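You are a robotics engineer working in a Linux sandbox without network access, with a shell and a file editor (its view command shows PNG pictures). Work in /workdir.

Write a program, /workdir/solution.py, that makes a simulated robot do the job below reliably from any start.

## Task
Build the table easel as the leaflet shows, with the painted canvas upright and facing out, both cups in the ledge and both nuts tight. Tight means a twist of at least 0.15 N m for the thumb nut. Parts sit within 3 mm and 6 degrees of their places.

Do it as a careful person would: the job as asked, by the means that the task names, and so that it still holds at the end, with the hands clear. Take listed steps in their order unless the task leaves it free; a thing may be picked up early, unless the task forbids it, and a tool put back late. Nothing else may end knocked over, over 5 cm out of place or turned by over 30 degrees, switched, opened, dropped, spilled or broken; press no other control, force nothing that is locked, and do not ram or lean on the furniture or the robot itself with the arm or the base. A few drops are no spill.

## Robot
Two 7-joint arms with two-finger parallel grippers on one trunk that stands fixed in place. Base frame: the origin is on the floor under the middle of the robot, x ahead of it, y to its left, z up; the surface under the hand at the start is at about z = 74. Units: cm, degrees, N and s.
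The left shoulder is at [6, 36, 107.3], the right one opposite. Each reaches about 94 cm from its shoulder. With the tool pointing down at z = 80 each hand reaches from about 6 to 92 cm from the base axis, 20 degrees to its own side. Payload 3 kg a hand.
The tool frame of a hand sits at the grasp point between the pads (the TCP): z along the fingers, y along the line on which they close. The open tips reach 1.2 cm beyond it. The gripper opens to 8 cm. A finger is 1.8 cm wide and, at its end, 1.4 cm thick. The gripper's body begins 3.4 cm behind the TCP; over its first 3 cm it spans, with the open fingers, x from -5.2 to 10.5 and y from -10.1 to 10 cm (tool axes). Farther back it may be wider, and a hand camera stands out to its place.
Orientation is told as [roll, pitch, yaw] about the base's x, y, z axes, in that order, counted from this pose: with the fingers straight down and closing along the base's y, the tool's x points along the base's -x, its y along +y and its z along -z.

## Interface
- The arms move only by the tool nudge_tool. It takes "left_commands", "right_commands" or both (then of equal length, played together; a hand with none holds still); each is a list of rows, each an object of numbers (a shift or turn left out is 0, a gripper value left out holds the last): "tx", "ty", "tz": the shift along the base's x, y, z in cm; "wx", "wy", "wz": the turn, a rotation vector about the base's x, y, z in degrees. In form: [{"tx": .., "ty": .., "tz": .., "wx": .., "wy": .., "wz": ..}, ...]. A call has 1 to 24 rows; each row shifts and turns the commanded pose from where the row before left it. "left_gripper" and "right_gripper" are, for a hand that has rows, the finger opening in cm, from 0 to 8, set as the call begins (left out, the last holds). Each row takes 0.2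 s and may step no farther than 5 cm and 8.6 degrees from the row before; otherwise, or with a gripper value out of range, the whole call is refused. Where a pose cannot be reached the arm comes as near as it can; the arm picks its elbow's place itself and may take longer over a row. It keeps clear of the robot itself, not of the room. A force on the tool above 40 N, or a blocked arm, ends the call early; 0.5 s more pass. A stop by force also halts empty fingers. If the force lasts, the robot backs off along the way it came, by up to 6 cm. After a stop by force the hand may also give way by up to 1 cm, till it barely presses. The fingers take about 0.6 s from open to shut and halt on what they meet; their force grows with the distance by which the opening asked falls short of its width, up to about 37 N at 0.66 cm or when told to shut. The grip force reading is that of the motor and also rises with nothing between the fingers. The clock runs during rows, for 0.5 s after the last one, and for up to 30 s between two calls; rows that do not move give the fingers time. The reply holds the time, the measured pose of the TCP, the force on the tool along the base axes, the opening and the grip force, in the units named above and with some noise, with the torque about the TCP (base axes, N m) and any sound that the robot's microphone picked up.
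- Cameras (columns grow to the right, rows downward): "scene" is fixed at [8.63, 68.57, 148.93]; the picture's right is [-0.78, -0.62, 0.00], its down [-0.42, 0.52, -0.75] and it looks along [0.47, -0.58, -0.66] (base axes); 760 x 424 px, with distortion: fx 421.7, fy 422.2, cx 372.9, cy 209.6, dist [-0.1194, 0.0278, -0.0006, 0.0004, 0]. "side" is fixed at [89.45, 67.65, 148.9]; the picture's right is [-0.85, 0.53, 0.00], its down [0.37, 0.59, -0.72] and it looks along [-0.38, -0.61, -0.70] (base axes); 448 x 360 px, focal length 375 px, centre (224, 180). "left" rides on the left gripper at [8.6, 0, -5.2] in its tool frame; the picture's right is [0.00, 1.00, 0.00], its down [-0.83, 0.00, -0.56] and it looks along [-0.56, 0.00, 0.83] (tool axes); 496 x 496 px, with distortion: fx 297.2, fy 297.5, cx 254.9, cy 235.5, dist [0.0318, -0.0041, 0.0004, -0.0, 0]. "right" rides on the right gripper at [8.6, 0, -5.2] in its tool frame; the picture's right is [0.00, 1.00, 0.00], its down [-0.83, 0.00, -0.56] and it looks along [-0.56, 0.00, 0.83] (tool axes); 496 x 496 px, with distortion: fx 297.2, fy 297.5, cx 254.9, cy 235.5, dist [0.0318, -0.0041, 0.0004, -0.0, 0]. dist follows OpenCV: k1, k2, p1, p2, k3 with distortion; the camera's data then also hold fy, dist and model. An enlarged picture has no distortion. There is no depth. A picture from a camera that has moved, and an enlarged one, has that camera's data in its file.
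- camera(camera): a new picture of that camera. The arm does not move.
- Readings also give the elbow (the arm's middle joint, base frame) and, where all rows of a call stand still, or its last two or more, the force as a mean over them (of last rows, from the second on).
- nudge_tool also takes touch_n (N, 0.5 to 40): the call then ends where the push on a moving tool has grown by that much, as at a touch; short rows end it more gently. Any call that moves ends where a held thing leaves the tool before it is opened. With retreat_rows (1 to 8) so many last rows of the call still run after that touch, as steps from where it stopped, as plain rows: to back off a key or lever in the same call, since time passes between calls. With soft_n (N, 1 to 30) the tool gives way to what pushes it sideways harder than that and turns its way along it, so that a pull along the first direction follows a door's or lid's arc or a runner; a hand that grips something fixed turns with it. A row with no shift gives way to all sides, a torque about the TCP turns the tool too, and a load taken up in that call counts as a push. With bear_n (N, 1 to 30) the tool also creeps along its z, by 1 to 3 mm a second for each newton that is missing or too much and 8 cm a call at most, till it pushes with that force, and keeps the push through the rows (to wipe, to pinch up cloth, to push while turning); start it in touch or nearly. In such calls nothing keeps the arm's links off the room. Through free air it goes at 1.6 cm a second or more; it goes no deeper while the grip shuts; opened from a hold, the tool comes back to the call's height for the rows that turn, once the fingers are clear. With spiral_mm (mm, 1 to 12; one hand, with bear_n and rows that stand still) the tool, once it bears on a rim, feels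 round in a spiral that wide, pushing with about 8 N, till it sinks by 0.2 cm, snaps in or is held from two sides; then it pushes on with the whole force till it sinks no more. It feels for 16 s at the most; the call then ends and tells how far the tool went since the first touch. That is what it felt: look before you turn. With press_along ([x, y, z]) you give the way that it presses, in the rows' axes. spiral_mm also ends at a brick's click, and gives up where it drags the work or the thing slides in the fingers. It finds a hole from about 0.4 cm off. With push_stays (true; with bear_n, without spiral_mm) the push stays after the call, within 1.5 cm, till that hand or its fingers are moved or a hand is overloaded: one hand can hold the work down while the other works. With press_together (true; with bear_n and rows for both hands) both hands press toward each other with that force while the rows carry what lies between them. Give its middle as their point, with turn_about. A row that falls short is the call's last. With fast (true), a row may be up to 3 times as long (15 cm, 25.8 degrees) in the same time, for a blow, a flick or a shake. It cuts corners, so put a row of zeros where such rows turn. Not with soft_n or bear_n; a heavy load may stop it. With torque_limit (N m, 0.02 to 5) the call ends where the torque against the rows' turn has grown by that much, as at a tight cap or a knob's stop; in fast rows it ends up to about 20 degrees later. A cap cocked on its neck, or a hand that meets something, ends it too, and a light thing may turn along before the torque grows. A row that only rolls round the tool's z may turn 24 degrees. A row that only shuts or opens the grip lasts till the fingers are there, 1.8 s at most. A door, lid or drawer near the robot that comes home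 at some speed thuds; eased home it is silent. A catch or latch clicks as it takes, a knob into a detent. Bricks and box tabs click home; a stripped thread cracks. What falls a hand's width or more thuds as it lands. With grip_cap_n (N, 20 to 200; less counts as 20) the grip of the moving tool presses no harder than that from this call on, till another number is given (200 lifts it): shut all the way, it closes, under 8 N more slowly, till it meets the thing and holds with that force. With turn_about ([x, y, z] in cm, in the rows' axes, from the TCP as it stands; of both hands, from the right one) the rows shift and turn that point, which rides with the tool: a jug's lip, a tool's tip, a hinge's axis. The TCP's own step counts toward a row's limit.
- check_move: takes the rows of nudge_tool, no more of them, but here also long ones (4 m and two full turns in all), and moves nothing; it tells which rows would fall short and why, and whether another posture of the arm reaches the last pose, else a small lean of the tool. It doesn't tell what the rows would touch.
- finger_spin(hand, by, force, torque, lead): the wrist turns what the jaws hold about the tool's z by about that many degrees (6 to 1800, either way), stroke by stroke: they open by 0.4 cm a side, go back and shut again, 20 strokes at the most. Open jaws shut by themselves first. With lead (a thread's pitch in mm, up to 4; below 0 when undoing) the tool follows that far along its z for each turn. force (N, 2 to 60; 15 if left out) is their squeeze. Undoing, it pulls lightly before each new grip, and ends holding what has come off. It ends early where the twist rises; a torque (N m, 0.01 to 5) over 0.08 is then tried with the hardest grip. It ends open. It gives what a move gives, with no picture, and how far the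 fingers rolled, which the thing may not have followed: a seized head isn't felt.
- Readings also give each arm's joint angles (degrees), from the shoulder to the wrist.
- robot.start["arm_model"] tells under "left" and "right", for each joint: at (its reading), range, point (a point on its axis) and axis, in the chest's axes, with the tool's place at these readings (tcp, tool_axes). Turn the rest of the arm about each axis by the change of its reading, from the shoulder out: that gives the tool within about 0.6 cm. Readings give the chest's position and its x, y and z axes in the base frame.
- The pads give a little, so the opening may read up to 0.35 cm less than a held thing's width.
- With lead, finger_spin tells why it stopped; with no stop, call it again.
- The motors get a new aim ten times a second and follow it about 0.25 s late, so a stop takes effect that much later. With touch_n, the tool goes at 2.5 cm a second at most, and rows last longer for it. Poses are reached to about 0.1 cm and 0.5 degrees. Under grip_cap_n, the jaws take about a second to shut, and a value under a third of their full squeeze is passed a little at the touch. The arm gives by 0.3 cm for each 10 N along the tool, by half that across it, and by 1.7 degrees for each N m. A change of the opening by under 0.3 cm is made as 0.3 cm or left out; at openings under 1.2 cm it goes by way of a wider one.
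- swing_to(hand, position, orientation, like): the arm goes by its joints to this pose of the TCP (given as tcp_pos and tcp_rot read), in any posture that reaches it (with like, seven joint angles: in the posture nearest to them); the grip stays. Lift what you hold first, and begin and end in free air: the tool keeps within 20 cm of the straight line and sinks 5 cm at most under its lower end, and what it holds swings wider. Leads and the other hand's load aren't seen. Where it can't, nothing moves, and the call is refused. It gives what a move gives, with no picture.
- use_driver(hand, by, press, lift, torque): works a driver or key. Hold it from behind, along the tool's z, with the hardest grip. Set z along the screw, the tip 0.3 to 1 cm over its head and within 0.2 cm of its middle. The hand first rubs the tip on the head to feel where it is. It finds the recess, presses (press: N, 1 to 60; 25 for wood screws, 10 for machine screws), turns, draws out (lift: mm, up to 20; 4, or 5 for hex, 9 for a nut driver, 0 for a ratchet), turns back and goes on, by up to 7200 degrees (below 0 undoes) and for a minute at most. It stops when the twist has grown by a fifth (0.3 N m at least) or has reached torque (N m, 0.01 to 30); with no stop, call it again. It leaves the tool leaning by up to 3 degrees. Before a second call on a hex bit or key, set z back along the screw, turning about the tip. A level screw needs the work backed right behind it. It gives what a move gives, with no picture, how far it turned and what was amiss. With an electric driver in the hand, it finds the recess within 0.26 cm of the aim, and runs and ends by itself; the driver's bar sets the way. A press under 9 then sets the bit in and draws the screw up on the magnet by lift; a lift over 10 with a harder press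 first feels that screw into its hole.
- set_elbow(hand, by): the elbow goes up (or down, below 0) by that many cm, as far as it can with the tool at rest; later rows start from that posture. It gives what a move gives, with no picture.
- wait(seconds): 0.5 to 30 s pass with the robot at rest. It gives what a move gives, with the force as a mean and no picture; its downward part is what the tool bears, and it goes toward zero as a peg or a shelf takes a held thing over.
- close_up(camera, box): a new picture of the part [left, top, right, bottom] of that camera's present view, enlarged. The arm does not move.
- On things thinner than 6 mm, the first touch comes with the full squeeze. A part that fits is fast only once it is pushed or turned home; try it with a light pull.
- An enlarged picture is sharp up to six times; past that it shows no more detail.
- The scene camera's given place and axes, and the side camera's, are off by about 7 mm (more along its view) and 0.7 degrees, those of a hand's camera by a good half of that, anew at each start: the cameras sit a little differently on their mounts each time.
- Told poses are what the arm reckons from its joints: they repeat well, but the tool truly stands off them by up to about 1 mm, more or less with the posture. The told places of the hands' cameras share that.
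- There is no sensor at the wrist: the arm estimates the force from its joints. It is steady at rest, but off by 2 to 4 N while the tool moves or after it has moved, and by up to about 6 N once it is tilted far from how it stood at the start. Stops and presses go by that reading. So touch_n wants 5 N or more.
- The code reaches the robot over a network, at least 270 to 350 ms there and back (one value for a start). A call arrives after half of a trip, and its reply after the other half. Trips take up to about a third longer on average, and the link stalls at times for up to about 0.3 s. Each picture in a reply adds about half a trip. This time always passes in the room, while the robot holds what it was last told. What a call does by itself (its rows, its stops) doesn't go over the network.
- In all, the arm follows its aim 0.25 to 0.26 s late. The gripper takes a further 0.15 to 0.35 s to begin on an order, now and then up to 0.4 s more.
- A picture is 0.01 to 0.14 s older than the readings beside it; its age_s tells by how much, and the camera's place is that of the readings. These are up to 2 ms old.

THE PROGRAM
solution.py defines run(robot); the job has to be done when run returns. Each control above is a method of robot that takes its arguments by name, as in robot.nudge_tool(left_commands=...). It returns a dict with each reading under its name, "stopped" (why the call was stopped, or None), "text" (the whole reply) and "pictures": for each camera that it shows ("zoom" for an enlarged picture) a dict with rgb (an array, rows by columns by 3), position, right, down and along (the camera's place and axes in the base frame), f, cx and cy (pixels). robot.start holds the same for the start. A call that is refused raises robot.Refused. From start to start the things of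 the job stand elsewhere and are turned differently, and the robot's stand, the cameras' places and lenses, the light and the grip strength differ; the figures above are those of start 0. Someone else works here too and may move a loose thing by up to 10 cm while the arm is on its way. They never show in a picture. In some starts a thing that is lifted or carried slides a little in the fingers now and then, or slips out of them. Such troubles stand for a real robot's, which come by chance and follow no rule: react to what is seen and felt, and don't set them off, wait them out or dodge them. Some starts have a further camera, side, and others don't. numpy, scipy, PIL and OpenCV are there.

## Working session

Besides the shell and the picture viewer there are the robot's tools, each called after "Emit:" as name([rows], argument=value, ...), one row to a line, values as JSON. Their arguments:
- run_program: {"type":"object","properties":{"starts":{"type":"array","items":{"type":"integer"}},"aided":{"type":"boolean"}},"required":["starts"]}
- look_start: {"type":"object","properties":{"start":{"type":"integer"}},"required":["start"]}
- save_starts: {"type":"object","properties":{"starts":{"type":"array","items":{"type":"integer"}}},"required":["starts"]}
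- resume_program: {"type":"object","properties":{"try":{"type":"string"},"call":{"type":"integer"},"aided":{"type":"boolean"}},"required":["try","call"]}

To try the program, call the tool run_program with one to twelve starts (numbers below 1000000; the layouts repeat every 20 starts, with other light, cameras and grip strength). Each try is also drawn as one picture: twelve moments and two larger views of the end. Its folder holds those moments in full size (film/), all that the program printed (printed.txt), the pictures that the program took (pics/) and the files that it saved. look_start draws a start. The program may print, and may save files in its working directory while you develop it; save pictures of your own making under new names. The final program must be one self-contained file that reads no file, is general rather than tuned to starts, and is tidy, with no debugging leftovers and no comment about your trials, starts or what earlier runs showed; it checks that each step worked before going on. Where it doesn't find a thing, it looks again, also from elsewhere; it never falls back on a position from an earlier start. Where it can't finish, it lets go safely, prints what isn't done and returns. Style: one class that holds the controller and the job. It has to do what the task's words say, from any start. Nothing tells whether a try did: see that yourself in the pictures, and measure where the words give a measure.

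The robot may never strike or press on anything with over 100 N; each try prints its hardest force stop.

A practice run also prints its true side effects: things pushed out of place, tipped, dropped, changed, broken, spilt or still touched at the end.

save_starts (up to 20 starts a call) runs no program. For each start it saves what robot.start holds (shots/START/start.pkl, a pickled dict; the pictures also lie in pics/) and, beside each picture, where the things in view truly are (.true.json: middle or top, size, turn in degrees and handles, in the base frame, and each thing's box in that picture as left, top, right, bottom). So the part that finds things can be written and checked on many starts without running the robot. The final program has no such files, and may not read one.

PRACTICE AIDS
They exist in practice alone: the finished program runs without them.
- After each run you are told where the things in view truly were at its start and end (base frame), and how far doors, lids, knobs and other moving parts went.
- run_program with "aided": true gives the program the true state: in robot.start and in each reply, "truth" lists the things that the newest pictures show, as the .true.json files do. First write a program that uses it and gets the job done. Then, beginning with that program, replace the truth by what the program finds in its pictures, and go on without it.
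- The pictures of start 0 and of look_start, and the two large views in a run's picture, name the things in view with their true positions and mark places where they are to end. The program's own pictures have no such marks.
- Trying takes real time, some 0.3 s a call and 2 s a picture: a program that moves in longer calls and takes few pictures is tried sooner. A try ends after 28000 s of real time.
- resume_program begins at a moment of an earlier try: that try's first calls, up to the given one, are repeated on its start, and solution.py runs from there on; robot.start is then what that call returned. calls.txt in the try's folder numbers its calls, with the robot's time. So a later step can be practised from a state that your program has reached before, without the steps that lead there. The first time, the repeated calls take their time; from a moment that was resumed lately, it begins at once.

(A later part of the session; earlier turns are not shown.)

```bash
cd /workdir && cat src/e_plan.py src/g_job.py src/h_build.py
```

```text
    # ------------------------------------------------------------ planning

    def effort(self, hand, tool, opening, bodies, rise=0):
        """The cost of bringing the open hand to this pose, from behind and from above."""
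        points = self.hand_points(opening)
        swept = np.concatenate([apply(tool, points - back * Z) for back in (0, 2, 5, BACK_OFF)]
                               + [apply(tool, points) + up * Z for up in np.arange(2, rise + 4, 2)])
        room = self.clearance(swept, [body for body in bodies if body.owner is not self.board], 0)
        ground = self.clearance(swept, [body for body in bodies if body.owner is self.board])
        if room < 0.1 or ground < -0.2:
            return np.inf
        tools = [tool, tool @ pose(-BACK_OFF * Z)] + [shifted(tool, (rise + 4) * Z)] * (rise > 0)
        return 0.4 / room + self.strain(hand, tools, bodies)

    def ways_to_take(self, thing, holds):
        """Each hand and hold that can take the thing, with its cost, cheapest first."""
        bodies, ways = self.obstacles([thing]), []
        for hand, hold in itertools.product(HANDS, holds):
            tool = self.where(thing) @ hold.frame
            for play in (1.6, 0.9) if tool[2, 2] < -0.5 else ():
                cost = self.effort(hand, tool, hold.width + play, bodies) + (1.6 - play)
                failures = sum(h == hand and frame is hold.frame for h, frame in self.holds_failed)
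                ways.append(Record(thing=thing, hand=hand, cost=cost + hold.dislike + failures,
                                   hold=Record(**{**vars(hold), "play": play})))
                if cost < 1.5:
                    break
        return sorted((way for way in ways if way.cost < np.inf), key=lambda way: way.cost)

    def odd_hold(self, model):
        """A hold at any slant near one of the usual ones, and maybe a little askew."""
        hold, random = self.random.choice(model.lifts + model.grasps), self.random
        skew = random.normal(0, 12, 3) * (1, 0, 1)
        slide = random.uniform(-0.25, 0.25) * np.ptp(model.corners, axis=0)
        slide *= np.abs(hold.frame[:3, 1]) < 0.01
        frame = (shifted(hold.frame, slide) @ pose(0.6 * Z, random.uniform(0, 360) * Y)
                 @ pose(turn=skew) @ pose(-0.6 * Z, 180 * random.integers(2) * Z))
        return Record(frame=frame, across=hold.across, width=hold.width, dislike=length(skew) / 8)

    def odd_way(self, thing):
        """A way to take a part that lies awkwardly, or None."""
        own = self.bodies(thing.shape.solids, thing.place)
        bodies, ways = self.obstacles([self.board]), []
        for _ in range(20000):
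            hold = self.odd_hold(thing.shape)
            tool = thing.place @ hold.frame
            pads = apply(tool, [[(0, s * (hold.width / 2 - 0.3), 0.6)] for s in (-1, 1)])
            if tool[2, 2] > -0.5 or any(self.clearance(pad, own) > -0.12 for pad in pads):
                continue
            if self.clearance(apply(tool, self.hand_points(hold.width + 0.9)), bodies) > 0.1:
                ways += self.ways_to_take(thing, [hold])
            if len(ways) > 25:
                break
        return min(ways, key=lambda way: way.cost, default=None)

    def way_to_seat(self, thing, hand, hold, seat, known):
        """The cost of seating the part with this hold, and the turn of the seat that suits it."""
        bodies, options = self.obstacles([thing]), []
        for turn in thing.shape.turns:
            goal = seat @ pose(turn=turn * Z)
            key = (hand, *np.rint(10.1 * goal @ hold.frame).astype(int).flat)
            if key not in known:
                known[key] = self.effort(hand, self.base.place @ goal @ hold.frame,
                                         hold.width + 1, bodies, thing.shape.lead)
            options.append((known[key], goal))
        return min(options, key=lambda option: option[0])

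    def direct_way(self, things, seat, known):
        """The cheapest way for one hand to take one of these parts to the seat, or None."""
        best = None
        for way in (way for part in things for way in self.ways_to_take(part, part.shape.grasps)):
            limit = best.cost if best else 6
            if way.cost < limit:
                cost, way.seat = self.way_to_seat(way.thing, way.hand, way.hold, seat, known)
                way.cost += cost
                best = way if way.cost < limit else best
        return best

    def handover_way(self, things, seat, known):
        """The cheapest way for one hand to lift a part and the other to seat it, or None."""
        things, options = [thing for thing in things if thing.kind in HANDED_OVER], []
        for way in (way for thing in things for way in self.ways_to_take(thing, thing.shape.lifts)):
            giver = self.bodies(gripper_solids(way.hold.width + 1), way.hold.frame)
            for hold in way.thing.shape.grasps:
                points = apply(hold.frame, self.hand_points(hold.width + hold.play))
                room = self.clearance(points, giver, -np.inf)
                if room > 0.15 and hold.frame[:3, 2] @ way.hold.frame[:3, 2] < 0.7:
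                    cost, goal = self.way_to_seat(way.thing, OTHER[way.hand], hold, seat, known)
                    options.append((way.cost + cost + 0.3 / room, way, hold, goal))
        for cost, way, hold, goal in sorted(options, key=lambda option: option[0])[:6]:
            way.meeting = self.meeting_place(way, hold) if cost < np.inf else None
            if way.meeting is not None:
                way.second_hold, way.seat = hold, goal
                return way
        return None

    def meeting_place(self, way, hold):
        """A pose of the part in the air at which the second hand can take it over, or None."""
        first, second = way.hold.frame[:3, 2], hold.frame[:3, 2]
        across = first - second + 0.05 * (hold.frame[:3, 3] - way.hold.frame[:3, 3])
        to_part = inverse(frame_of(way.thing.shape.middle, -first - second, across))
        upright = frame_of((0, 0, 0), Z, -SIDE[way.hand] * Y)
        bodies, best = self.obstacles([way.thing]), (2.5, None)
        x = np.clip(self.board.place[0, 3], 50, 56)
        options = itertools.product((96, 102, 108), (-4, 6), (0, -30, 30, -60, 60), (0, -25, 25))
        for dislike, (z, y, yaw, lean) in sorted(
                ((o[0] - 96) / 40 + abs(o[2]) / 300 + abs(o[3]) / 200, o) for o in options):
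            place = pose((x, y, z), yaw * Z) @ pose(turn=lean * Y) @ upright @ to_part
            room = self.clearance(apply(place, self.part_points[way.thing.kind]), bodies, enough=4)
            cost = dislike if room >= 4 else np.inf
            for hand, grip in ((way.hand, way.hold), (OTHER[way.hand], hold)):
                if cost < best[0] - 0.3:
                    cost += self.effort(hand, place @ grip.frame, grip.width + 2, bodies)
                else:
                    cost = np.inf
            best = min(best, (cost, place), key=lambda option: option[0])
        return best[1]

    def free_places(self, thing, near, turns=(0,), up=None, tight=False):
        """Places on the board, clear of the other things, nearest to a point first.

        They are square to the board or at 45 degrees to it. Unless they may be tight, they leave
        room to work round the easel.
        """
        bodies = self.obstacles([thing, self.board])
        bodies += self.bodies([FOOTPRINT if tight else WORK_SPACE], self.site())
        now = self.where(thing)
        if up is None:
            up = self.rests_of(thing)[0]
        level = pose(turn=swing(now[:3, :3] @ up, Z)) @ now
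        yaw = heading(level @ inverse(self.resting(thing.shape, up, 0)))
        yaw -= (yaw - heading(self.board.place) + 22.5) % 45 - 22.5
        options = []
        for x, y, turn in itertools.product(range(-38, 39, 2), range(-12, 13, 2), turns):
            spot = apply(self.board.place, (x, y, BOARD_THICKNESS))
            place = self.resting(thing.shape, up, yaw + turn, spot)
            on_board = np.abs(apply(inverse(self.board.place) @ place, thing.shape.corners))
            if (on_board[:, :2] < (40, 14)).all():
                room = self.clearance(apply(place, self.part_points[thing.kind]), bodies, 0, 5)
                if room > (0.8 if tight else 2):
                    options.append((length(spot - near) - 6 * room + abs(turn) / 30, turn, place))
        chosen = []
        for _, turn, place in sorted(options, key=lambda option: option[0]):
            if all(turn != t or length(place[:3, 3] - p[:3, 3]) > 5 for t, p in chosen):
                chosen.append((turn, place))
                yield place

    def rests_of(self, thing):
        """The part's axes that can point up, the one that now does so first."""
        return sorted(thing.shape.rests, key=lambda axis: -self.where(thing)[2, :3] @ axis)

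    def ways_to_carry(self, thing, places):
        """For each of these places that one hand can move the thing to, the cheapest way."""
        bodies = self.obstacles([thing])
        takes = self.ways_to_take(thing, thing.shape.lifts + thing.shape.grasps)
        twins = [pose(turn=turn * Z) for turn in thing.shape.turns]
        for place in places if takes else ():
            best, tried = Record(cost=6), 0
            for way in takes:
                twin = min(twins, key=lambda twin: (place @ twin @ way.hold.frame)[2, 2].round(1))
                tool = place @ twin @ way.hold.frame
                if way.cost + 0.5 < best.cost and tool[2, 2] < -0.5 and tried < 12:
                    cost = self.effort(way.hand, tool, way.hold.width + 1.2, bodies)
                    tried += 1
                    if cost < 2 and way.cost + cost < best.cost:
                        best = Record(**vars(way), place=place, twin=twin)
                        best.cost += cost
            if best.cost < 6:
                yield best

    def way_to_carry(self, thing, places):
        """The way to the first of these places that one hand can move the thing to, or None."""
        return next(self.ways_to_carry(thing, places), None)

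    def staging_ways(self, thing, seat, up, tight):
        """Ways to set the part down, with this axis up, between where it lies and its seat."""
        round_foot = abs(up[2]) == 1 and len(thing.shape.turns) > 4
        near = (thing.place[:3, 3] + apply(self.base.place, seat[:3, 3] * [3, 0, 0])) / 2
        places = self.free_places(thing, near, EIGHTHS[::4] if round_foot else EIGHTHS, up, tight)
        return self.ways_to_carry(thing, list(itertools.islice(places, 60)))

    def staging_way(self, things, seat, known):
        """A way to move one of these parts to where there is a cheap way on to the seat."""
        best = (np.inf, None)
        for rest, tight, plan in itertools.product(range(len(things[0].shape.rests)), (False, True),
                                                   (self.direct_way, self.handover_way)):
            for thing in things:
                lying = thing.place
                for way in self.staging_ways(thing, seat, self.rests_of(thing)[rest], tight):
                    thing.place = way.place
                    onward = way.cost + 1 < best[0] and plan([thing], seat, known)
                    thing.place = lying
                    if onward and way.cost + onward.cost < best[0]:
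                        best = (way.cost + onward.cost, way)
                    if best[0] < 2.5:
                        break
            if best[1]:
                break
        return best[1]

    def freeing_way(self, things):
        """A way to give one of these parts a handier rest, or a place that both hands reach."""
        middle = self.base.place[:3, 3] - 30 * Y
        for thing in things:
            for up in thing.shape.rests:
                turned, away = thing.place[2, :3] @ up < 0.7, length(thing.place[:3, 3] - middle)
                places = (place for place in self.free_places(thing, middle, EIGHTHS, up)
                          if turned or length(place[:3, 3] - middle) < away - 4)
                way = self.way_to_carry(thing, itertools.islice(places, 60))
                if way:
                    return way
                if not turned:
                    break
        return None

    def clearing_way(self, things):
        """A way to move a part from beside these ones or, if they lie free, from the easel."""
        bodies = [body for thing in things for body in self.bodies(thing.shape.solids, thing.place)]
        if any(self.ways_to_take(part, part.shape.lifts + part.shape.grasps) for part in things):
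            bodies = self.bodies([WORK_SPACE], self.base.place)

        def gap(thing, place):
            return self.clearance(apply(place, self.part_points[thing.kind]), bodies, 0, 7)

        others = [other for kind in SMALL_KINDS if kind != things[0].kind
                  for other in self.loose(kind)]
        for other in sorted(others, key=lambda other: gap(other, other.place)):
            way = gap(other, other.place) < 5 and self.way_to_carry(other, (
                place for place in self.free_places(other, other.place[:3, 3])
                if gap(other, place) > gap(other, other.place) + 1.9))
            if way:
                return way
        return None

    # ------------------------------------------------------------ the job

    def take_stock(self, views, kinds):
        """Brings the list of loose things up to date from a survey."""
        afresh = not self.board
        if afresh:
            self.find_furniture(views)
        for thing in [thing for kind in kinds for thing in self.loose(kind)]:
            nearest = self.nearest_views(views, apply(thing.place, thing.shape.middle))
            fit = self.fit(thing, nearest, [0.1, 0.1, 0.05, 0.5, 0.5, 1], search=False)
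            if fit.support < (0.25 if thing.kind == "cup" else 0.55) and fit.expected > 8:
                self.forget(thing)
        for kind in kinds:
            if self.missing(kind) and kind != "cup":
                self.spot_parts(kind, views)
        if self.missing("base") and not afresh:
            self.things.append(self.base)
        self.base = next(iter(self.loose("base")), None)
        if afresh:
            self.find_cloths(views)
        for kind in ("canvas", "base"):
            if self.missing(kind):
                raise RuntimeError(f"the {kind} was not found")
        if self.loose("canvas") and not self.loose("holder"):
            self.add_thing("holder", self.loose("canvas")[0].place)
        if "cup" in kinds:
            self.spot_cups(views)

    def look_round(self, shift):
        """Surveys the table; the first time, the cameras are measured as well."""
        views = self.survey(shift)
        if len(self.calibrated) < 2:
            self.take_stock(views, ("canvas", "base", "rail"))
            for hand in HANDS:
                if hand not in self.calibrated:
                    self.calibrate(hand)
            self.things, self.board = [], None
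        self.take_stock(views, KINDS)
        return views

    def find_parts(self):
        """Looks for the parts from up to three sides; any still hidden may show later."""
        for shift in SURVEY_SHIFTS[:3]:
            if any(self.missing(kind) for kind in KINDS):
                self.look_round(shift)

    def site(self):
        """The base's place for the build: on the board, between the parts, facing the robot."""
        board = self.board.place
        back = np.clip(52 - board[0, 3], -4.5, 4.5)
        return board @ pose((-3, back, BOARD_THICKNESS))

    def loose_in(self, space, frame, kinds):
        """The loose parts of these kinds that lie in a space or right beside it."""
        zone = self.bodies([space], frame)
        return [thing for kind in kinds for thing in self.loose(kind)
                if self.clearance(apply(thing.place, self.part_points[kind]), zone, 0) < 1]

    def clear(self, space, frame, kinds):
        """Moves the loose parts of these kinds that lie in a space to free places."""
        for thing in self.loose_in(space, frame, kinds):
            way = self.way_to_carry(thing, self.free_places(thing, thing.place[:3, 3]))
            if way:
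                self.carry(way)
            else:
                self.salvage(thing)

    def position_base(self):
        """Clears the site and puts the base on it."""
        self.clear(WORK_SPACE, self.site(), ("cup", "nut"))
        self.clear(FOOTPRINT, self.site(), SMALL_KINDS)
        shift, turn = difference(self.base.place, self.site())
        if length(shift) > 1.5 or length(turn) > 4 or abs(shift[2]) > 0.2:
            way = self.way_to_carry(self.base, [self.site()])
            if not way:
                raise RuntimeError("no hand can move the base")
            self.carry(way)
        hand = self.nearest_hand(self.base.place[:3, 3])
        self.park(OTHER[hand])
        view = self.look_at(hand, self.corners_of(self.base), 32)
        self.locate(self.base, [view], [0.3, 0.3, 0.05, 0.1, 0.1, 2])

    def seated(self, seat):
        return next((thing for thing in self.things if thing.seat is seat), None)

    def do_step(self, kind, seat):
        """Fits one part. Till the rail holds the canvas, a knock may have thrown that off."""
        if kind == "rail" and not self.seated(seat):
            self.do_step("canvas", dict(STEPS)["canvas"])
        self.clear(FOOTPRINT, self.base.place, [other for other in SMALL_KINDS if other != kind])
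        thing = self.seated(seat) or self.mount_part(kind, seat)
        if kind == "nut":
            self.tighten(thing)
        self.inspect(thing)

    def free_hands(self):
        """Puts down whatever the hands hold, and takes them out of the way."""
        for hand in sorted(HANDS, key=lambda hand: bool(self.held(hand))):
            thing = self.held(hand)
            if thing and self.opening(hand) < thing.width - 0.6:
                self.forget(thing)
            if self.held(hand):
                self.lay_down(hand)
            elif self.clearance(apply(self.tool(hand), self.hand_points(self.opening(hand))),
                                self.obstacles(hands=[OTHER[hand]])) < 1.5:
                self.let_go(hand)
            self.park(hand)

    def persist(self, step, *arguments):
        """Does a step; after trouble, looks over the table and tries again. Tells if it worked."""
        self.holds_used = []
        for shift in [None, *SURVEY_SHIFTS[::-1]]:
            self.holds_failed = list(self.holds_used)
            try:
                if shift:
                    self.free_hands()
                    self.search(self.look_round(shift))
                step(*arguments)
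                return True
            except Exception as trouble:
                print(f"Trouble: {trouble}.")
        return False

    def build(self):
        """Does the leaflet's steps in their order, and ends with the hands empty and clear."""
        jobs = [("find the parts", self.find_parts), ("put the base in place", self.position_base)]
        jobs += [(f"fit the {kind}", self.do_step, kind, seat) for kind, seat in STEPS]
        while jobs and self.persist(*jobs[0][1:]):
            jobs.pop(0)
        if not self.persist(self.free_hands):
            jobs.append(("take the hands clear",))
        print("Not done: " + ", ".join(job[0] for job in jobs) if jobs else "The easel is built.")


def run(robot):
    EaselBuilder(robot).build()
```

```bash
cd /workdir && cat src/b_motion.py src/x_dev.py src/x_run1.py
```

```text
def new_thing(kind, place, carrier=None, model=None, parts=()):
    """A thing's place counts from its carrier: the room (None), a hand or "base".

    parts: the known things that it stands for or belongs to, and that so can't hide it.
    """
    return Record(kind=kind, shape=model or SHAPES[kind], place=place, carrier=carrier, seat=None,
                  parts=parts)


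class EaselBuilder:
    """The controller and the job. A step that goes wrong raises RuntimeError and is tried again."""

    def __init__(self, robot):
        self.robot = robot
        self.readings = robot.start
        self.bias = {hand: np.eye(4) for hand in HANDS}
        self.arms = robot.start["arm_model"]
        self.chest = np.array(robot.start["chest position"])
        self.lens = {hand: robot.start["pictures"][hand] for hand in HANDS}
        self.mount = {hand: inverse(self.tool(hand)) @ self.told_camera(self.lens[hand])
                      for hand in HANDS}
        self.mount_error = {hand: np.eye(4) for hand in HANDS}
        self.gains = {hand: self.white_balance(self.lens[hand]["rgb"]) for hand in HANDS}
        self.body_points = surface_points(HAND_BODY)
        self.finger_points = surface_points(gripper_solids(0)[1:4:2], 0.4)
        self.part_points = {kind: surface_points(SHAPES[kind].solids) for kind in SHAPES}
        self.random = np.random.default_rng(0)
        self.calibrated = set()
        self.holds_used = []
        self.holds_failed = []
        self.things = []
        self.base = None
        self.board = None
        self.table = None

    # ------------------------------------------------------------ what is where

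    def tool(self, hand):
        """A hand's pose as read, kept in step with the camera's place in its last picture."""
        frame = pose(self.readings[f"{hand}_tcp_pos"])
        angles = self.readings[f"{hand}_tcp_rot"]
        frame[:3, :3] = Rotation.from_euler("xyz", angles, degrees=True).as_matrix()
        return frame @ TOOL_DOWN @ self.bias[hand]

    def opening(self, hand):
        return self.readings[f"{hand}_opening"]

    def add_thing(self, kind, place, model=None):
        self.things.append(new_thing(kind, place, model=model))
        return self.things[-1]

    def forget(self, thing):
        self.things = [other for other in self.things if other is not thing]

    def frame(self, carrier, view=None):
        """A carrier's pose, now or when the view was taken."""
        if carrier in HANDS:
            return view.frames[carrier] if view else self.tool(carrier)
        return self.base.place if carrier == "base" else np.eye(4)

    def where(self, thing):
        return self.frame(thing.carrier) @ thing.place

    def hand_to(self, carrier, thing):
        """Lets a thing ride with another carrier from where it is now."""
        thing.place = inverse(self.frame(carrier)) @ self.where(thing)
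        thing.carrier = carrier

    def held(self, hand):
        return next((thing for thing in self.things if thing.carrier == hand), None)

    def loose(self, kind):
        return [thing for thing in self.things if thing.kind == kind and thing.carrier is None]

    def surface_under(self, point):
        """The height of the board, or of the table beside it, under a point."""
        local = np.abs(apply(inverse(self.board.place), point))
        return self.board.place[2, 3] + BOARD_THICKNESS * (local[0] < 41 and local[1] < 15)

    # ------------------------------------------------------------ reach and clearance

    def arm_pose(self, hand, joints):
        """The tool's pose and each joint's point and axis at these joint angles."""
        arm = self.arms[hand]
        frame, points, axes = pose(self.chest), [], []
        for point, axis, angle in zip(arm["point"], arm["axis"], joints - arm["at"]):
            points.append(apply(frame, point))
            axes.append(frame[:3, :3] @ axis)
            turn = pose(turn=np.multiply(axis, angle))
            turn[:3, 3] = point - turn[:3, :3] @ point
            frame = frame @ turn
        tool = frame_of(arm["tcp"], arm["tool_axes"][2], arm["tool_axes"][0])
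        return frame @ tool, np.array(points), np.array(axes)

    def lean_and_yaw(self, hand, tool):
        """Splits the tool's turn into a lean and a yaw within the last joint's range."""
        lean = swing(-Z, tool[:3, 2])
        yaw = heading(pose(turn=-lean) @ tool @ TOOL_DOWN)
        out = tool[:3, 3] - 20 * tool[:3, 2] - self.arms[hand]["point"][0]
        bearing = np.degrees(np.arctan2(out[1], out[0]))
        middle = bearing + SIDE[hand] * np.mean(self.arms[hand]["range"][6])
        return lean, middle + (yaw - middle + 180) % 360 - 180, bearing

    def posture(self, hand, tool):
        """Joint angles with the elbow up that reach this pose, or None."""
        low, high = np.transpose(self.arms[hand]["range"]) + np.array([[6], [-6]])
        low[3] += 28
        lean, yaw, bearing = self.lean_and_yaw(hand, tool)
        easy = np.array([-SIDE[hand] * bearing, 15, 0, 110, 0, 55, SIDE[hand] * (yaw - bearing)])
        if not low[6] - 12 < easy[6] < high[6] + 12:
            return None
        joints, last_miss = np.clip(easy, low, high), np.inf
        for step in range(45):
            aim = pose(turn=-lean * max(0, 1 - step / 8)) @ tool
            now, points, axes = self.arm_pose(hand, joints)
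            shift, turn = difference(now, placed_at(aim, tool[:3, 3]))
            if step > 10 and length(shift) < 0.1 and length(turn) < 0.3:
                return joints
            if step % 4 == 0:
                if step > 12 and length(shift) > max(1, 0.9 * last_miss):
                    break
                last_miss = length(shift)
            jacobian = np.vstack([np.radians(np.cross(axes, now[:3, 3] - points)).T, axes.T / 2])
            solver = jacobian.T @ np.linalg.inv(jacobian @ jacobian.T + 0.002 * np.eye(6))
            comfort = (np.clip(joints, low + 15, high - 15) - joints) * 0.5 + (easy - joints) * 0.03
            comfort *= step < 25
            change = solver @ (np.r_[shift, turn / 2] - jacobian @ comfort) + comfort
            joints = np.clip(joints + change / max(1, np.abs(change).max() / 15), low, high)
        return None

    def strain(self, hand, tools, bodies=()):
        """A cost for how awkward these poses are for the arm; infinite out of reach."""
        low, high = np.transpose(self.arms[hand]["range"])
        worst = 0
        for tool in tools:
            joints = self.posture(hand, tool)
            if joints is None:
                return np.inf
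            play = np.minimum(joints - low, high - joints) - [0, 0, 0, 30, 0, 0, 0]
            _, points, axes = self.arm_pose(hand, joints)
            forearm = np.concatenate([np.linspace(points[3], points[5], 12), points[6:],
                                      points[5] + np.outer([-3, 3], axes[5])])
            room = self.clearance(forearm, bodies, enough=9, measure=distance_to)
            if room < 5.5:
                return np.inf
            worst = max(worst, (np.clip(1 - play / 35, 0, 1) ** 2).sum() + abs(joints[2]) / 100
                        + (9 - room) ** 2 / 8)
        return worst

    def hand_points(self, opening):
        """Points on the hand's surface at this opening, in its tool frame."""
        finger = self.finger_points + opening / 2 * Y
        return np.concatenate([self.body_points, finger, finger * [1, -1, 1]])

    @staticmethod
    def bodies(solids, frame, owner=None):
        """Solids set at a pose, each with a sphere round it."""
        result = []
        for body in solids:
            corners = apply(frame, body.corners)
            middle = corners.mean(0)
            result.append(Record(planes=body.planes @ inverse(frame), corners=corners, owner=owner,
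                                 middle=middle, radius=length(corners - middle).max()))
        return result

    def obstacles(self, without=(), hands=()):
        """The things in the room, and these hands."""
        bodies = [body for thing in self.things if not any(thing is t for t in without)
                  for body in self.bodies(thing.shape.solids, self.where(thing), thing)]
        for hand in hands:
            bodies += self.bodies(gripper_solids(self.opening(hand)), self.tool(hand), hand)
        return bodies

    @staticmethod
    def clearance(points, bodies, floor=TABLE_TOP, enough=3.0, measure=depth_in):
        """How far these points stay from the table and from these bodies."""
        least = min(enough, points[:, 2].min() - floor)
        low, high = points.min(0) - enough, points.max(0) + enough
        for body in bodies:
            if (body.corners.max(0) > low).all() and (body.corners.min(0) < high).all():
                near = points[length(points - body.middle) < body.radius + enough]
                if len(near):
                    least = min(least, measure(body.planes, near).min())
        return least

    # ------------------------------------------------------------ moving

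    def act(self, control, **arguments):
        """Calls a control of the robot; returns why it stopped, if it did."""
        try:
            reply = getattr(self.robot, control)(**arguments)
        except self.robot.Refused as refusal:
            raise RuntimeError(f"{control} was refused: {refusal}") from refusal
        self.readings = {**self.readings, **reply}
        return reply["stopped"]

    def rows(self, hand, path, step=np.inf, turn_step=np.inf):
        """The shifts and turns that take the tool through these poses."""
        rows, last = [], self.tool(hand)
        for goal in path:
            shift, turn = difference(last, goal)
            count = int(max(length(shift) / step, length(turn) / turn_step)) + 1
            values = (np.r_[shift, turn] / count).tolist()
            rows += [dict(zip(("tx", "ty", "tz", "wx", "wy", "wz"), values))] * count
            last = goal
        return rows

    def follow(self, hand, path, step=3.5, grip=None, rest=2, **options):
        """Takes the tool through these poses; returns why it stopped, if it did."""
        rows = self.rows(hand, path, step, 7) + [{"tz": 0.0}] * rest
        if grip is not None:
            options[f"{hand}_gripper"] = float(min(grip, 8))
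        for first in range(0, len(rows), 24):
            stopped = self.act("nudge_tool", **{f"{hand}_commands": rows[first:first + 24]},
                               **options)
            if stopped:
                return stopped
        return None

    def can_follow(self, hand, path):
        """Asks the robot whether the arm reaches all of these poses."""
        rows = self.rows(hand, path[::-(len(path) // 24 + 1)][::-1])
        return "would fall short" not in self.robot.check_move(**{f"{hand}_commands": rows})["text"]

    def settle(self, hand, goal):
        """Takes out the small error that a move leaves."""
        for _ in range(3):
            shift, turn = difference(self.tool(hand), goal)
            if length(shift) < 0.035 and length(turn) < 0.2:
                break
            self.follow(hand, [goal], step=1)

    def route(self, hand, start, goal, height):
        """Poses that rise to a height, cross over while turning, and come down on the goal."""
        lean0, yaw0, bearing = self.lean_and_yaw(hand, start)
        lean1, yaw1, _ = self.lean_and_yaw(hand, goal)
        wound = bearing + SIDE[hand] * self.readings[f"{hand}_joint angles"][6]
        yaw0 += 360 * round((wound - yaw0) / 360)
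        first, last = (np.maximum(t[:3, 3], [-np.inf, -np.inf, height]) for t in (start, goal))
        count = int(max(length(last - first) / 3.3,
                        (abs(yaw1 - yaw0) + length(lean1 - lean0)) / 6.8)) + 1
        across = [pose(first + (last - first) * s, lean0 + (lean1 - lean0) * s)
                  @ pose(turn=(yaw0 + (yaw1 - yaw0) * s) * Z) @ TOOL_DOWN
                  for s in np.linspace(0, 1, count + 1)]
        return self.line(start, across[0]) + across[1:] + self.line(across[-1], goal)

    @staticmethod
    def line(start, goal):
        """Poses on the straight way to a goal, a row apart."""
        count = int((length(goal[:3, 3] - start[:3, 3]) + 3.1) / 3.2)
        return [between(start, goal, (k + 1) / count) for k in range(count)]

    def clear_routes(self, hand, goal, opening):
        """Routes that touch nothing known, the low and roomy ones first."""
        start, load, points = self.tool(hand), self.held(hand), self.hand_points(opening)
        if load:
            points = np.concatenate([points, apply(load.place, self.part_points[load.kind])])
        bodies = self.obstacles([load], [OTHER[hand]])
        ends = [(end, self.clearance(apply(end, points), bodies) - 0.15) for end in (start, goal)]

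        def is_clear(tool, tight):
            needed = 2.5
            for end, room in ends:
                shift, turn = difference(end, tool)
                away = length(shift[:2] if tight else shift) + length(turn) / 10
                needed = min(needed, min(room, 0.2 if tight else room) + 0.1 * away)
            return self.clearance(apply(tool, points), bodies) >= needed

        steps = [7 * X, -7 * X, 7 * Y, -7 * Y, 15 * SIDE[hand] * Y]
        detours = ([(start, goal)] * 2 + [(shifted(start, step), goal) for step in steps]
                   + [(start, shifted(goal, step)) for step in steps])
        heights = [0, *np.arange(min(start[2, 3], goal[2, 3]) + 4, 135, 4)]
        for number, (first, last) in enumerate(detours):
            paths = (self.line(start, first) + self.route(hand, first, last, height)
                     + self.line(last, goal) for height in heights)
            yield from itertools.islice(
                (path for path in paths if all(is_clear(tool, number > 0) for tool in path)), 3)

    def travel(self, hand, goal, grip=None):
        """Goes to a pose by the first clear route that the arm can follow."""
        routes = self.clear_routes(hand, goal, max(self.opening(hand), min(grip or 0, 8)))
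        path = next((path for path in routes if self.can_follow(hand, path)), None)
        if not path:
            raise RuntimeError(f"the {hand} hand has no clear route")
        stopped = self.follow(hand, path, grip=grip)
        shift, turn = difference(self.tool(hand), goal)
        if stopped or length(shift) > 1 or length(turn) > 4:
            raise RuntimeError(f"the {hand} hand did not arrive ({stopped or 'out of reach'})")

    def park(self, hand):
        """Puts a hand out of the other one's way, with its elbow up."""
        position, yaw = (58, 58 * SIDE[hand], 112), 20 * SIDE[hand]
        goal = pose(position, yaw * Z) @ TOOL_DOWN
        joints = self.posture(hand, goal)
        try:
            if length(self.tool(hand)[:3, 3] - position) > 3:
                self.travel(hand, goal)
        except RuntimeError:
            self.move(hand, shifted(self.tool(hand), max(0, 110 - self.tool(hand)[2, 3]) * Z))
        if np.abs(joints - self.readings[f"{hand}_joint angles"]).max() > 20:
            self.act("swing_to", hand=hand, position=list(position), orientation=[0, 0, yaw],
                     like=joints.tolist())
import json, pickle, time, os, traceback
np.set_printoptions(precision=2, suppress=True, linewidth=170)
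CFG = json.load(open('/workdir/tmp/dev.json'))




_print = print
def print(*a, **k):
    if k or not CFG.get('keep', 1): return _print(*a, **k)
    import sys
    if sys.exc_info()[0] not in (None, RuntimeError, Enough, AssertionError): a = (*a, traceback.format_exc()[-600:])
    with open('log.txt', 'a') as f: _print(*a, file=f)
    _print(f'[{Proxy.calls}]', ' '.join(map(str, a)).replace('; the commanded pose is now the measured one', '')[-300:])


class Enough(BaseException): pass


class Proxy:
    calls = 0
    def __init__(s, robot, n=0):
        s.robot = robot; s.n = n; s.start = robot.start; s.Refused = robot.Refused; s.truth = robot.start.get('truth')
    def __getattr__(s, name):
        f = getattr(s.robot, name)
        def call(**k):
            s.n += 1; Proxy.calls = s.n
            r = f(**k)
            s.last = r
            return r
        return call


class Dev(EaselBuilder):
    verbose = CFG.get('verbose', 1)
    def log(self, *a):
        if self.verbose:
            with open('log.txt' if CFG.get('keep', 1) else '/dev/stdout', 'a') as f: print(f'[{self.robot.n}]', *a, file=f)
    def view_of(self, hand, picture):
        v = super().view_of(hand, picture); v.n = self.robot.n
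        v.state = pickle.dumps(self.state())
        if CFG.get('keep', 1): pickle.dump((hand, picture, v.state), open(f'v{v.n:03d}.pkl', 'wb'))
        return v
    def state(self):
        things = [{k: v for k, v in vars(t).items() if k != 'shape' or t.kind == 'cloth'} for t in self.things]
        d = {k: v for k, v in vars(self).items() if k not in ('robot', 'locate', 'troubles', 'holds_used', 'holds_failed', 'drop_at', 'drops', 'things', 'base', 'board', 'lens', 'readings', 'body_points', 'finger_points', 'part_points', 'table')}
        return dict(d=d, things=things, n=self.robot.n, table=None if self.table is None else np.packbits(self.table),
                    readings={k: v for k, v in self.readings.items() if k not in ('pictures', 'truth')})
    def restore(self, st):
        vars(self).update(st['d']); self.readings = st['readings']
        self.table = None if st['table'] is None else np.unpackbits(st['table'])[:GRID_SIZE[0] * GRID_SIZE[1]].reshape(GRID_SIZE)
        self.things = [Record(**{'shape': SHAPES.get(t['kind']), 'seat': None, 'parts': (), **t}) for t in st['things']]
        for t in self.things:
            if t.seat is not None: t.seat = min((s for k, s in STEPS), key=lambda s: abs(s - t.seat).sum())
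        if self.things and 'calibrated' not in st['d']: self.calibrated = set(HANDS)
        self.base = next((t for t in self.things if t.kind == 'base'), None)
        self.board = next((t for t in self.things if t.kind == 'board'), None)
    def checkpoint(self, name):
        pickle.dump((self.state(), {h: dict(self.lens[h]) for h in HANDS}), open(f'state_{name}.pkl', 'wb'))
        self.log(f'== {name} cpu {time.process_time():.0f}')
    def fit(self, thing, views, slack, *a, **k):
        r = super().fit(thing, views, slack, *a, **k); r.marks = [Dev.mark]
        if any(thing is t for t in self.things) or thing.kind in ('stud', 'easel'):
            sh = apply(r.place, thing.shape.middle) - apply(thing.place, thing.shape.middle); tu = difference(thing.place, r.place)[1]
            if self.verbose > 1 or min(r.supports) < 0.5:
                self.log(f'  fit {thing.kind}@{thing.carrier} v{getattr(views[-1], "n", 0)} sup', np.array(r.supports), 'n=%d' % r.found, 'd', sh, tu.round(1))
            if r.found and CFG.get('keep', 1):
                v = views[-1]; f = f'o{v.n:03d}.png'
                im = cv2.imread(f) if os.path.exists(f) else cv2.resize(v.lens['rgb'][:, :, ::-1], None, fx=1.5, fy=1.5)
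                for u in r.marks[-1].pixels: cv2.circle(im, tuple(np.rint((u + .5) * 1.5 - .5).astype(int).tolist()), 1, (255, 0, 0) if thing.carrier in HANDS else (0, 0, 255), -1)
                cv2.imwrite(f, im)
        return r
    def edge_points(self, *a):
        Dev.mark = super().edge_points(*a)
        return Dev.mark
    def act(self, control, **a):
        s = super().act(control, **a)
        hand = a.get('hand') or ('left' if 'left_commands' in a else 'right')
        opts = {k: v for k, v in a.items() if not k.endswith('commands')}
        if s or (self.verbose > 1 and (set(opts) & {'bear_n', 'touch_n', 'by'})):
            self.log(' ', control, hand, opts, '->', s, 'F', self.readings[hand + '_wrist_force'], 'at', self.tool(hand)[:3, 3], 'op', self.opening(hand))
        if ('spiral_mm' in a or control == 'finger_spin') and self.verbose > 1 or 'thud' in self.readings['text'] or 'click' in self.readings['text']:
            self.log('   text:', [l for l in self.readings['text'].split('\n') if not l.startswith(('left_', 'right_', 'chest', 'clock'))])
        return s
    def can_follow(self, hand, path):
        ok = super().can_follow(hand, path)
        if not ok: self.log('  cannot follow', hand, 'to', path[-1][:3, 3].round(), 'top %.0f' % max(p[2, 3] for p in path), getattr(self.robot, 'last', {}).get('text', '')[:200])
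        return ok
    def shortfall(self, *a):
        r = super().shortfall(*a)
        if self.verbose > 1: self.log('  shortfall %.2f' % r)
        return r
    def take(self, hand, thing, hold):
        t = self.where(thing) @ hold.frame
        self.log('take', thing.kind, hand, 'at', t[:3, 3].round(1), 'z', t[:3, 2], 'x', t[:3, 0])
        return super().take(hand, thing, hold)
    drop_at = None
    drops = 0
    def travel(self, hand, goal, grip=None):
        th = self.held(hand); d = CFG.get('drop')
        if th and d and traceback.extract_stack()[-2].name in d.get('in', ['line_up']) and self.drops < d['max']:
            if not hasattr(Dev, 'rng'): Dev.rng = np.random.default_rng(d.get('seed', 0) + int(self.lens['left']['rgb'].sum()))
            if not hasattr(Dev, 'first'): Dev.first = Dev.rng.integers(d.get('spread', 1))
            if sum(t.seat is not None for t in self.things) >= Dev.first and self.troubles < d.get('again', 1) and Dev.rng.random() < d['p'].get(th.kind, 0): self.drop_at = Dev.rng.uniform(*d['range']); self.drops += 1
        return super().travel(hand, goal, grip)
    def follow(self, hand, path, *a, **k):
        if self.drop_at is None: return super().follow(hand, path, *a, **k)
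        th = self.held(hand); pts = np.array([self.tool(hand)[:3, 3]] + [p[:3, 3] for p in path])
        s = np.cumsum(length(np.diff(pts, axis=0))); n = min(int(np.searchsorted(s, s[-1] * self.drop_at)), len(path) - 1); self.drop_at = None
        super().follow(hand, path[:n], rest=0)
        at = apply(self.where(th), th.shape.middle)
        super().follow(hand, path[n:n + 1], grip=self.opening(hand) + 1.5, rest=4)
        self.set_grip(hand, 0)
        self.log('DROP', th.kind, at.round(1), 'on base', apply(inverse(self.base.place), at).round(1))
        return 'the held thing left the tool'
    def lumps(self, kind, views, *a):
        r = super().lumps(kind, views, *a); self.log('lumps', kind, [(len(l), l.mean(0).round(1)) for l in r], 'views', [v.n for v in views])
        return r
    def identify(self, kind, views, lump):
        k = len(self.things)
        if CFG.get('keep', 1): pickle.dump((kind, [v.n for v in views], lump), open(f'id{self.robot.n}.pkl', 'wb'))
        super().identify(kind, views, lump)
        self.log('identify', kind, [(apply(t.place, t.shape.middle).round(1), t.place[2, :3]) for t in self.things[k:]])
    def search(self, views):
        super().search(views)
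        self.log('missing', [k for k in KINDS if self.missing(k)])
        self.checkpoint(f't{self.robot.n}')
    def do_step(self, kind, seat):
        if kind in CFG.get('upset', {}) and kind not in Dev.upsets and self.loose(kind):
            Dev.upsets.append(kind); th = self.loose(kind)[0]
            rng = np.random.default_rng(int(self.lens['left']['rgb'].sum()) + len(kind))
            ways = self.ways_to_take(th, th.shape.lifts + th.shape.grasps)
            if ways:
                w = ways[0]; start = th.place; self.park(OTHER[w.hand]); self.take(w.hand, th, w.hold)
                roll = rng.uniform(*CFG['upset'][kind])
                for r in (roll, -roll, 0.8 * roll, -0.8 * roll, 0.6 * roll, -0.6 * roll):
                    goal = shifted(start, (12 + (kind == 'canvas') * 2) * Z + 3 * X * (start[0, 3] < 52)) @ pose(turn=r * X) @ inverse(th.place)
                    if self.effort(w.hand, goal, 8, self.obstacles([th])) < 3:
                        self.travel(w.hand, goal); self.set_grip(w.hand, 8); self.forget(th)
                        self.log('UPSET', kind, round(r)); self.move(w.hand, shifted(goal, 5 * Z))
                        break
                raise RuntimeError('upset')
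        return super().do_step(kind, seat)
    upsets = []
    def persist(self, *a):
        self.troubles = 0
        return super().persist(*a)
    def free_hands(self):
        self.troubles = getattr(self, 'troubles', 0) + 1
        self.log('free_hands')
        if self.troubles > CFG.get('tries', 99): raise Enough('dev: enough')
        return super().free_hands()
    def inspect(self, thing):
        n = self.robot.n; keep = self.locate; out = []
        def spy(t, *a, **k):
            keep(t, *a, **k)
            if t is thing: out.append(difference(t.seat, t.place))
        self.locate = spy
        try: return super().inspect(thing)
        finally:
            del self.locate
            self.log('inspect', thing.kind, *[f'{s} {t.round(1)}' for s, t in out])
    def show(self):
        self.log('; '.join(f'{t.kind} {apply(self.where(t), t.shape.middle).round(1)}' for t in self.things if t.carrier != 'base'))


def make(robot):
    if 'arm_model' in robot.start and not CFG.get('state'):
        return Dev(Proxy(robot))
    st, lens = pickle.load(open(CFG['state'], 'rb'))
    p = Proxy(robot, st['n'])
    p.start = {**st['readings'], 'pictures': lens}
    b = Dev(p); b.restore(st)
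    for t in b.things:
        if t.carrier == 'base' and t.kind in ('rail', 'canvas'): t.place = dict(STEPS)[t.kind]
    return b


def offline(f, start=None):
    st = pickle.load(open(f, 'rb'))
    st = st[0] if len(st) == 2 else pickle.loads(st[2])
    i = int(f.split('_start')[1].split('/')[0])
    class R: Refused = Exception
    R.start = pickle.load(open(f'/workdir/shots/{i % 20}/start.pkl', 'rb'))
    if os.path.exists(os.path.dirname(f) + '/start.pkl'): R.start = pickle.load(open(os.path.dirname(f) + '/start.pkl', 'rb'))
    b = Dev(Proxy(R)); b.restore({**st, 'd': {**st['d']}})
    CFG['keep'] = 0
    return b
def run(robot):
    b = make(robot)
    first = CFG.get('first', -2)
    if first <= -2: pickle.dump(robot.start, open('start.pkl', 'wb'))
    try:
        if CFG.get('survey'): b.look_round((0, 0, 0)); b.show()
        if first <= -2:
            assert b.persist(b.find_parts)
            if b.verbose: b.show()
            b.checkpoint('-1')
        if first <= -1 < CFG.get('last', 99):
            assert b.persist(b.position_base); b.checkpoint('0')
        for i, (kind, seat) in enumerate(STEPS):
            if first <= i < CFG.get('last', 99):
                assert b.persist(b.do_step, kind, seat); b.checkpoint(str(i + 1))
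        b.troubles = 0; b.free_hands(); print('FINISHED')
    except (RuntimeError, Enough, AssertionError):
        print(traceback.format_exc()[-200:])
```

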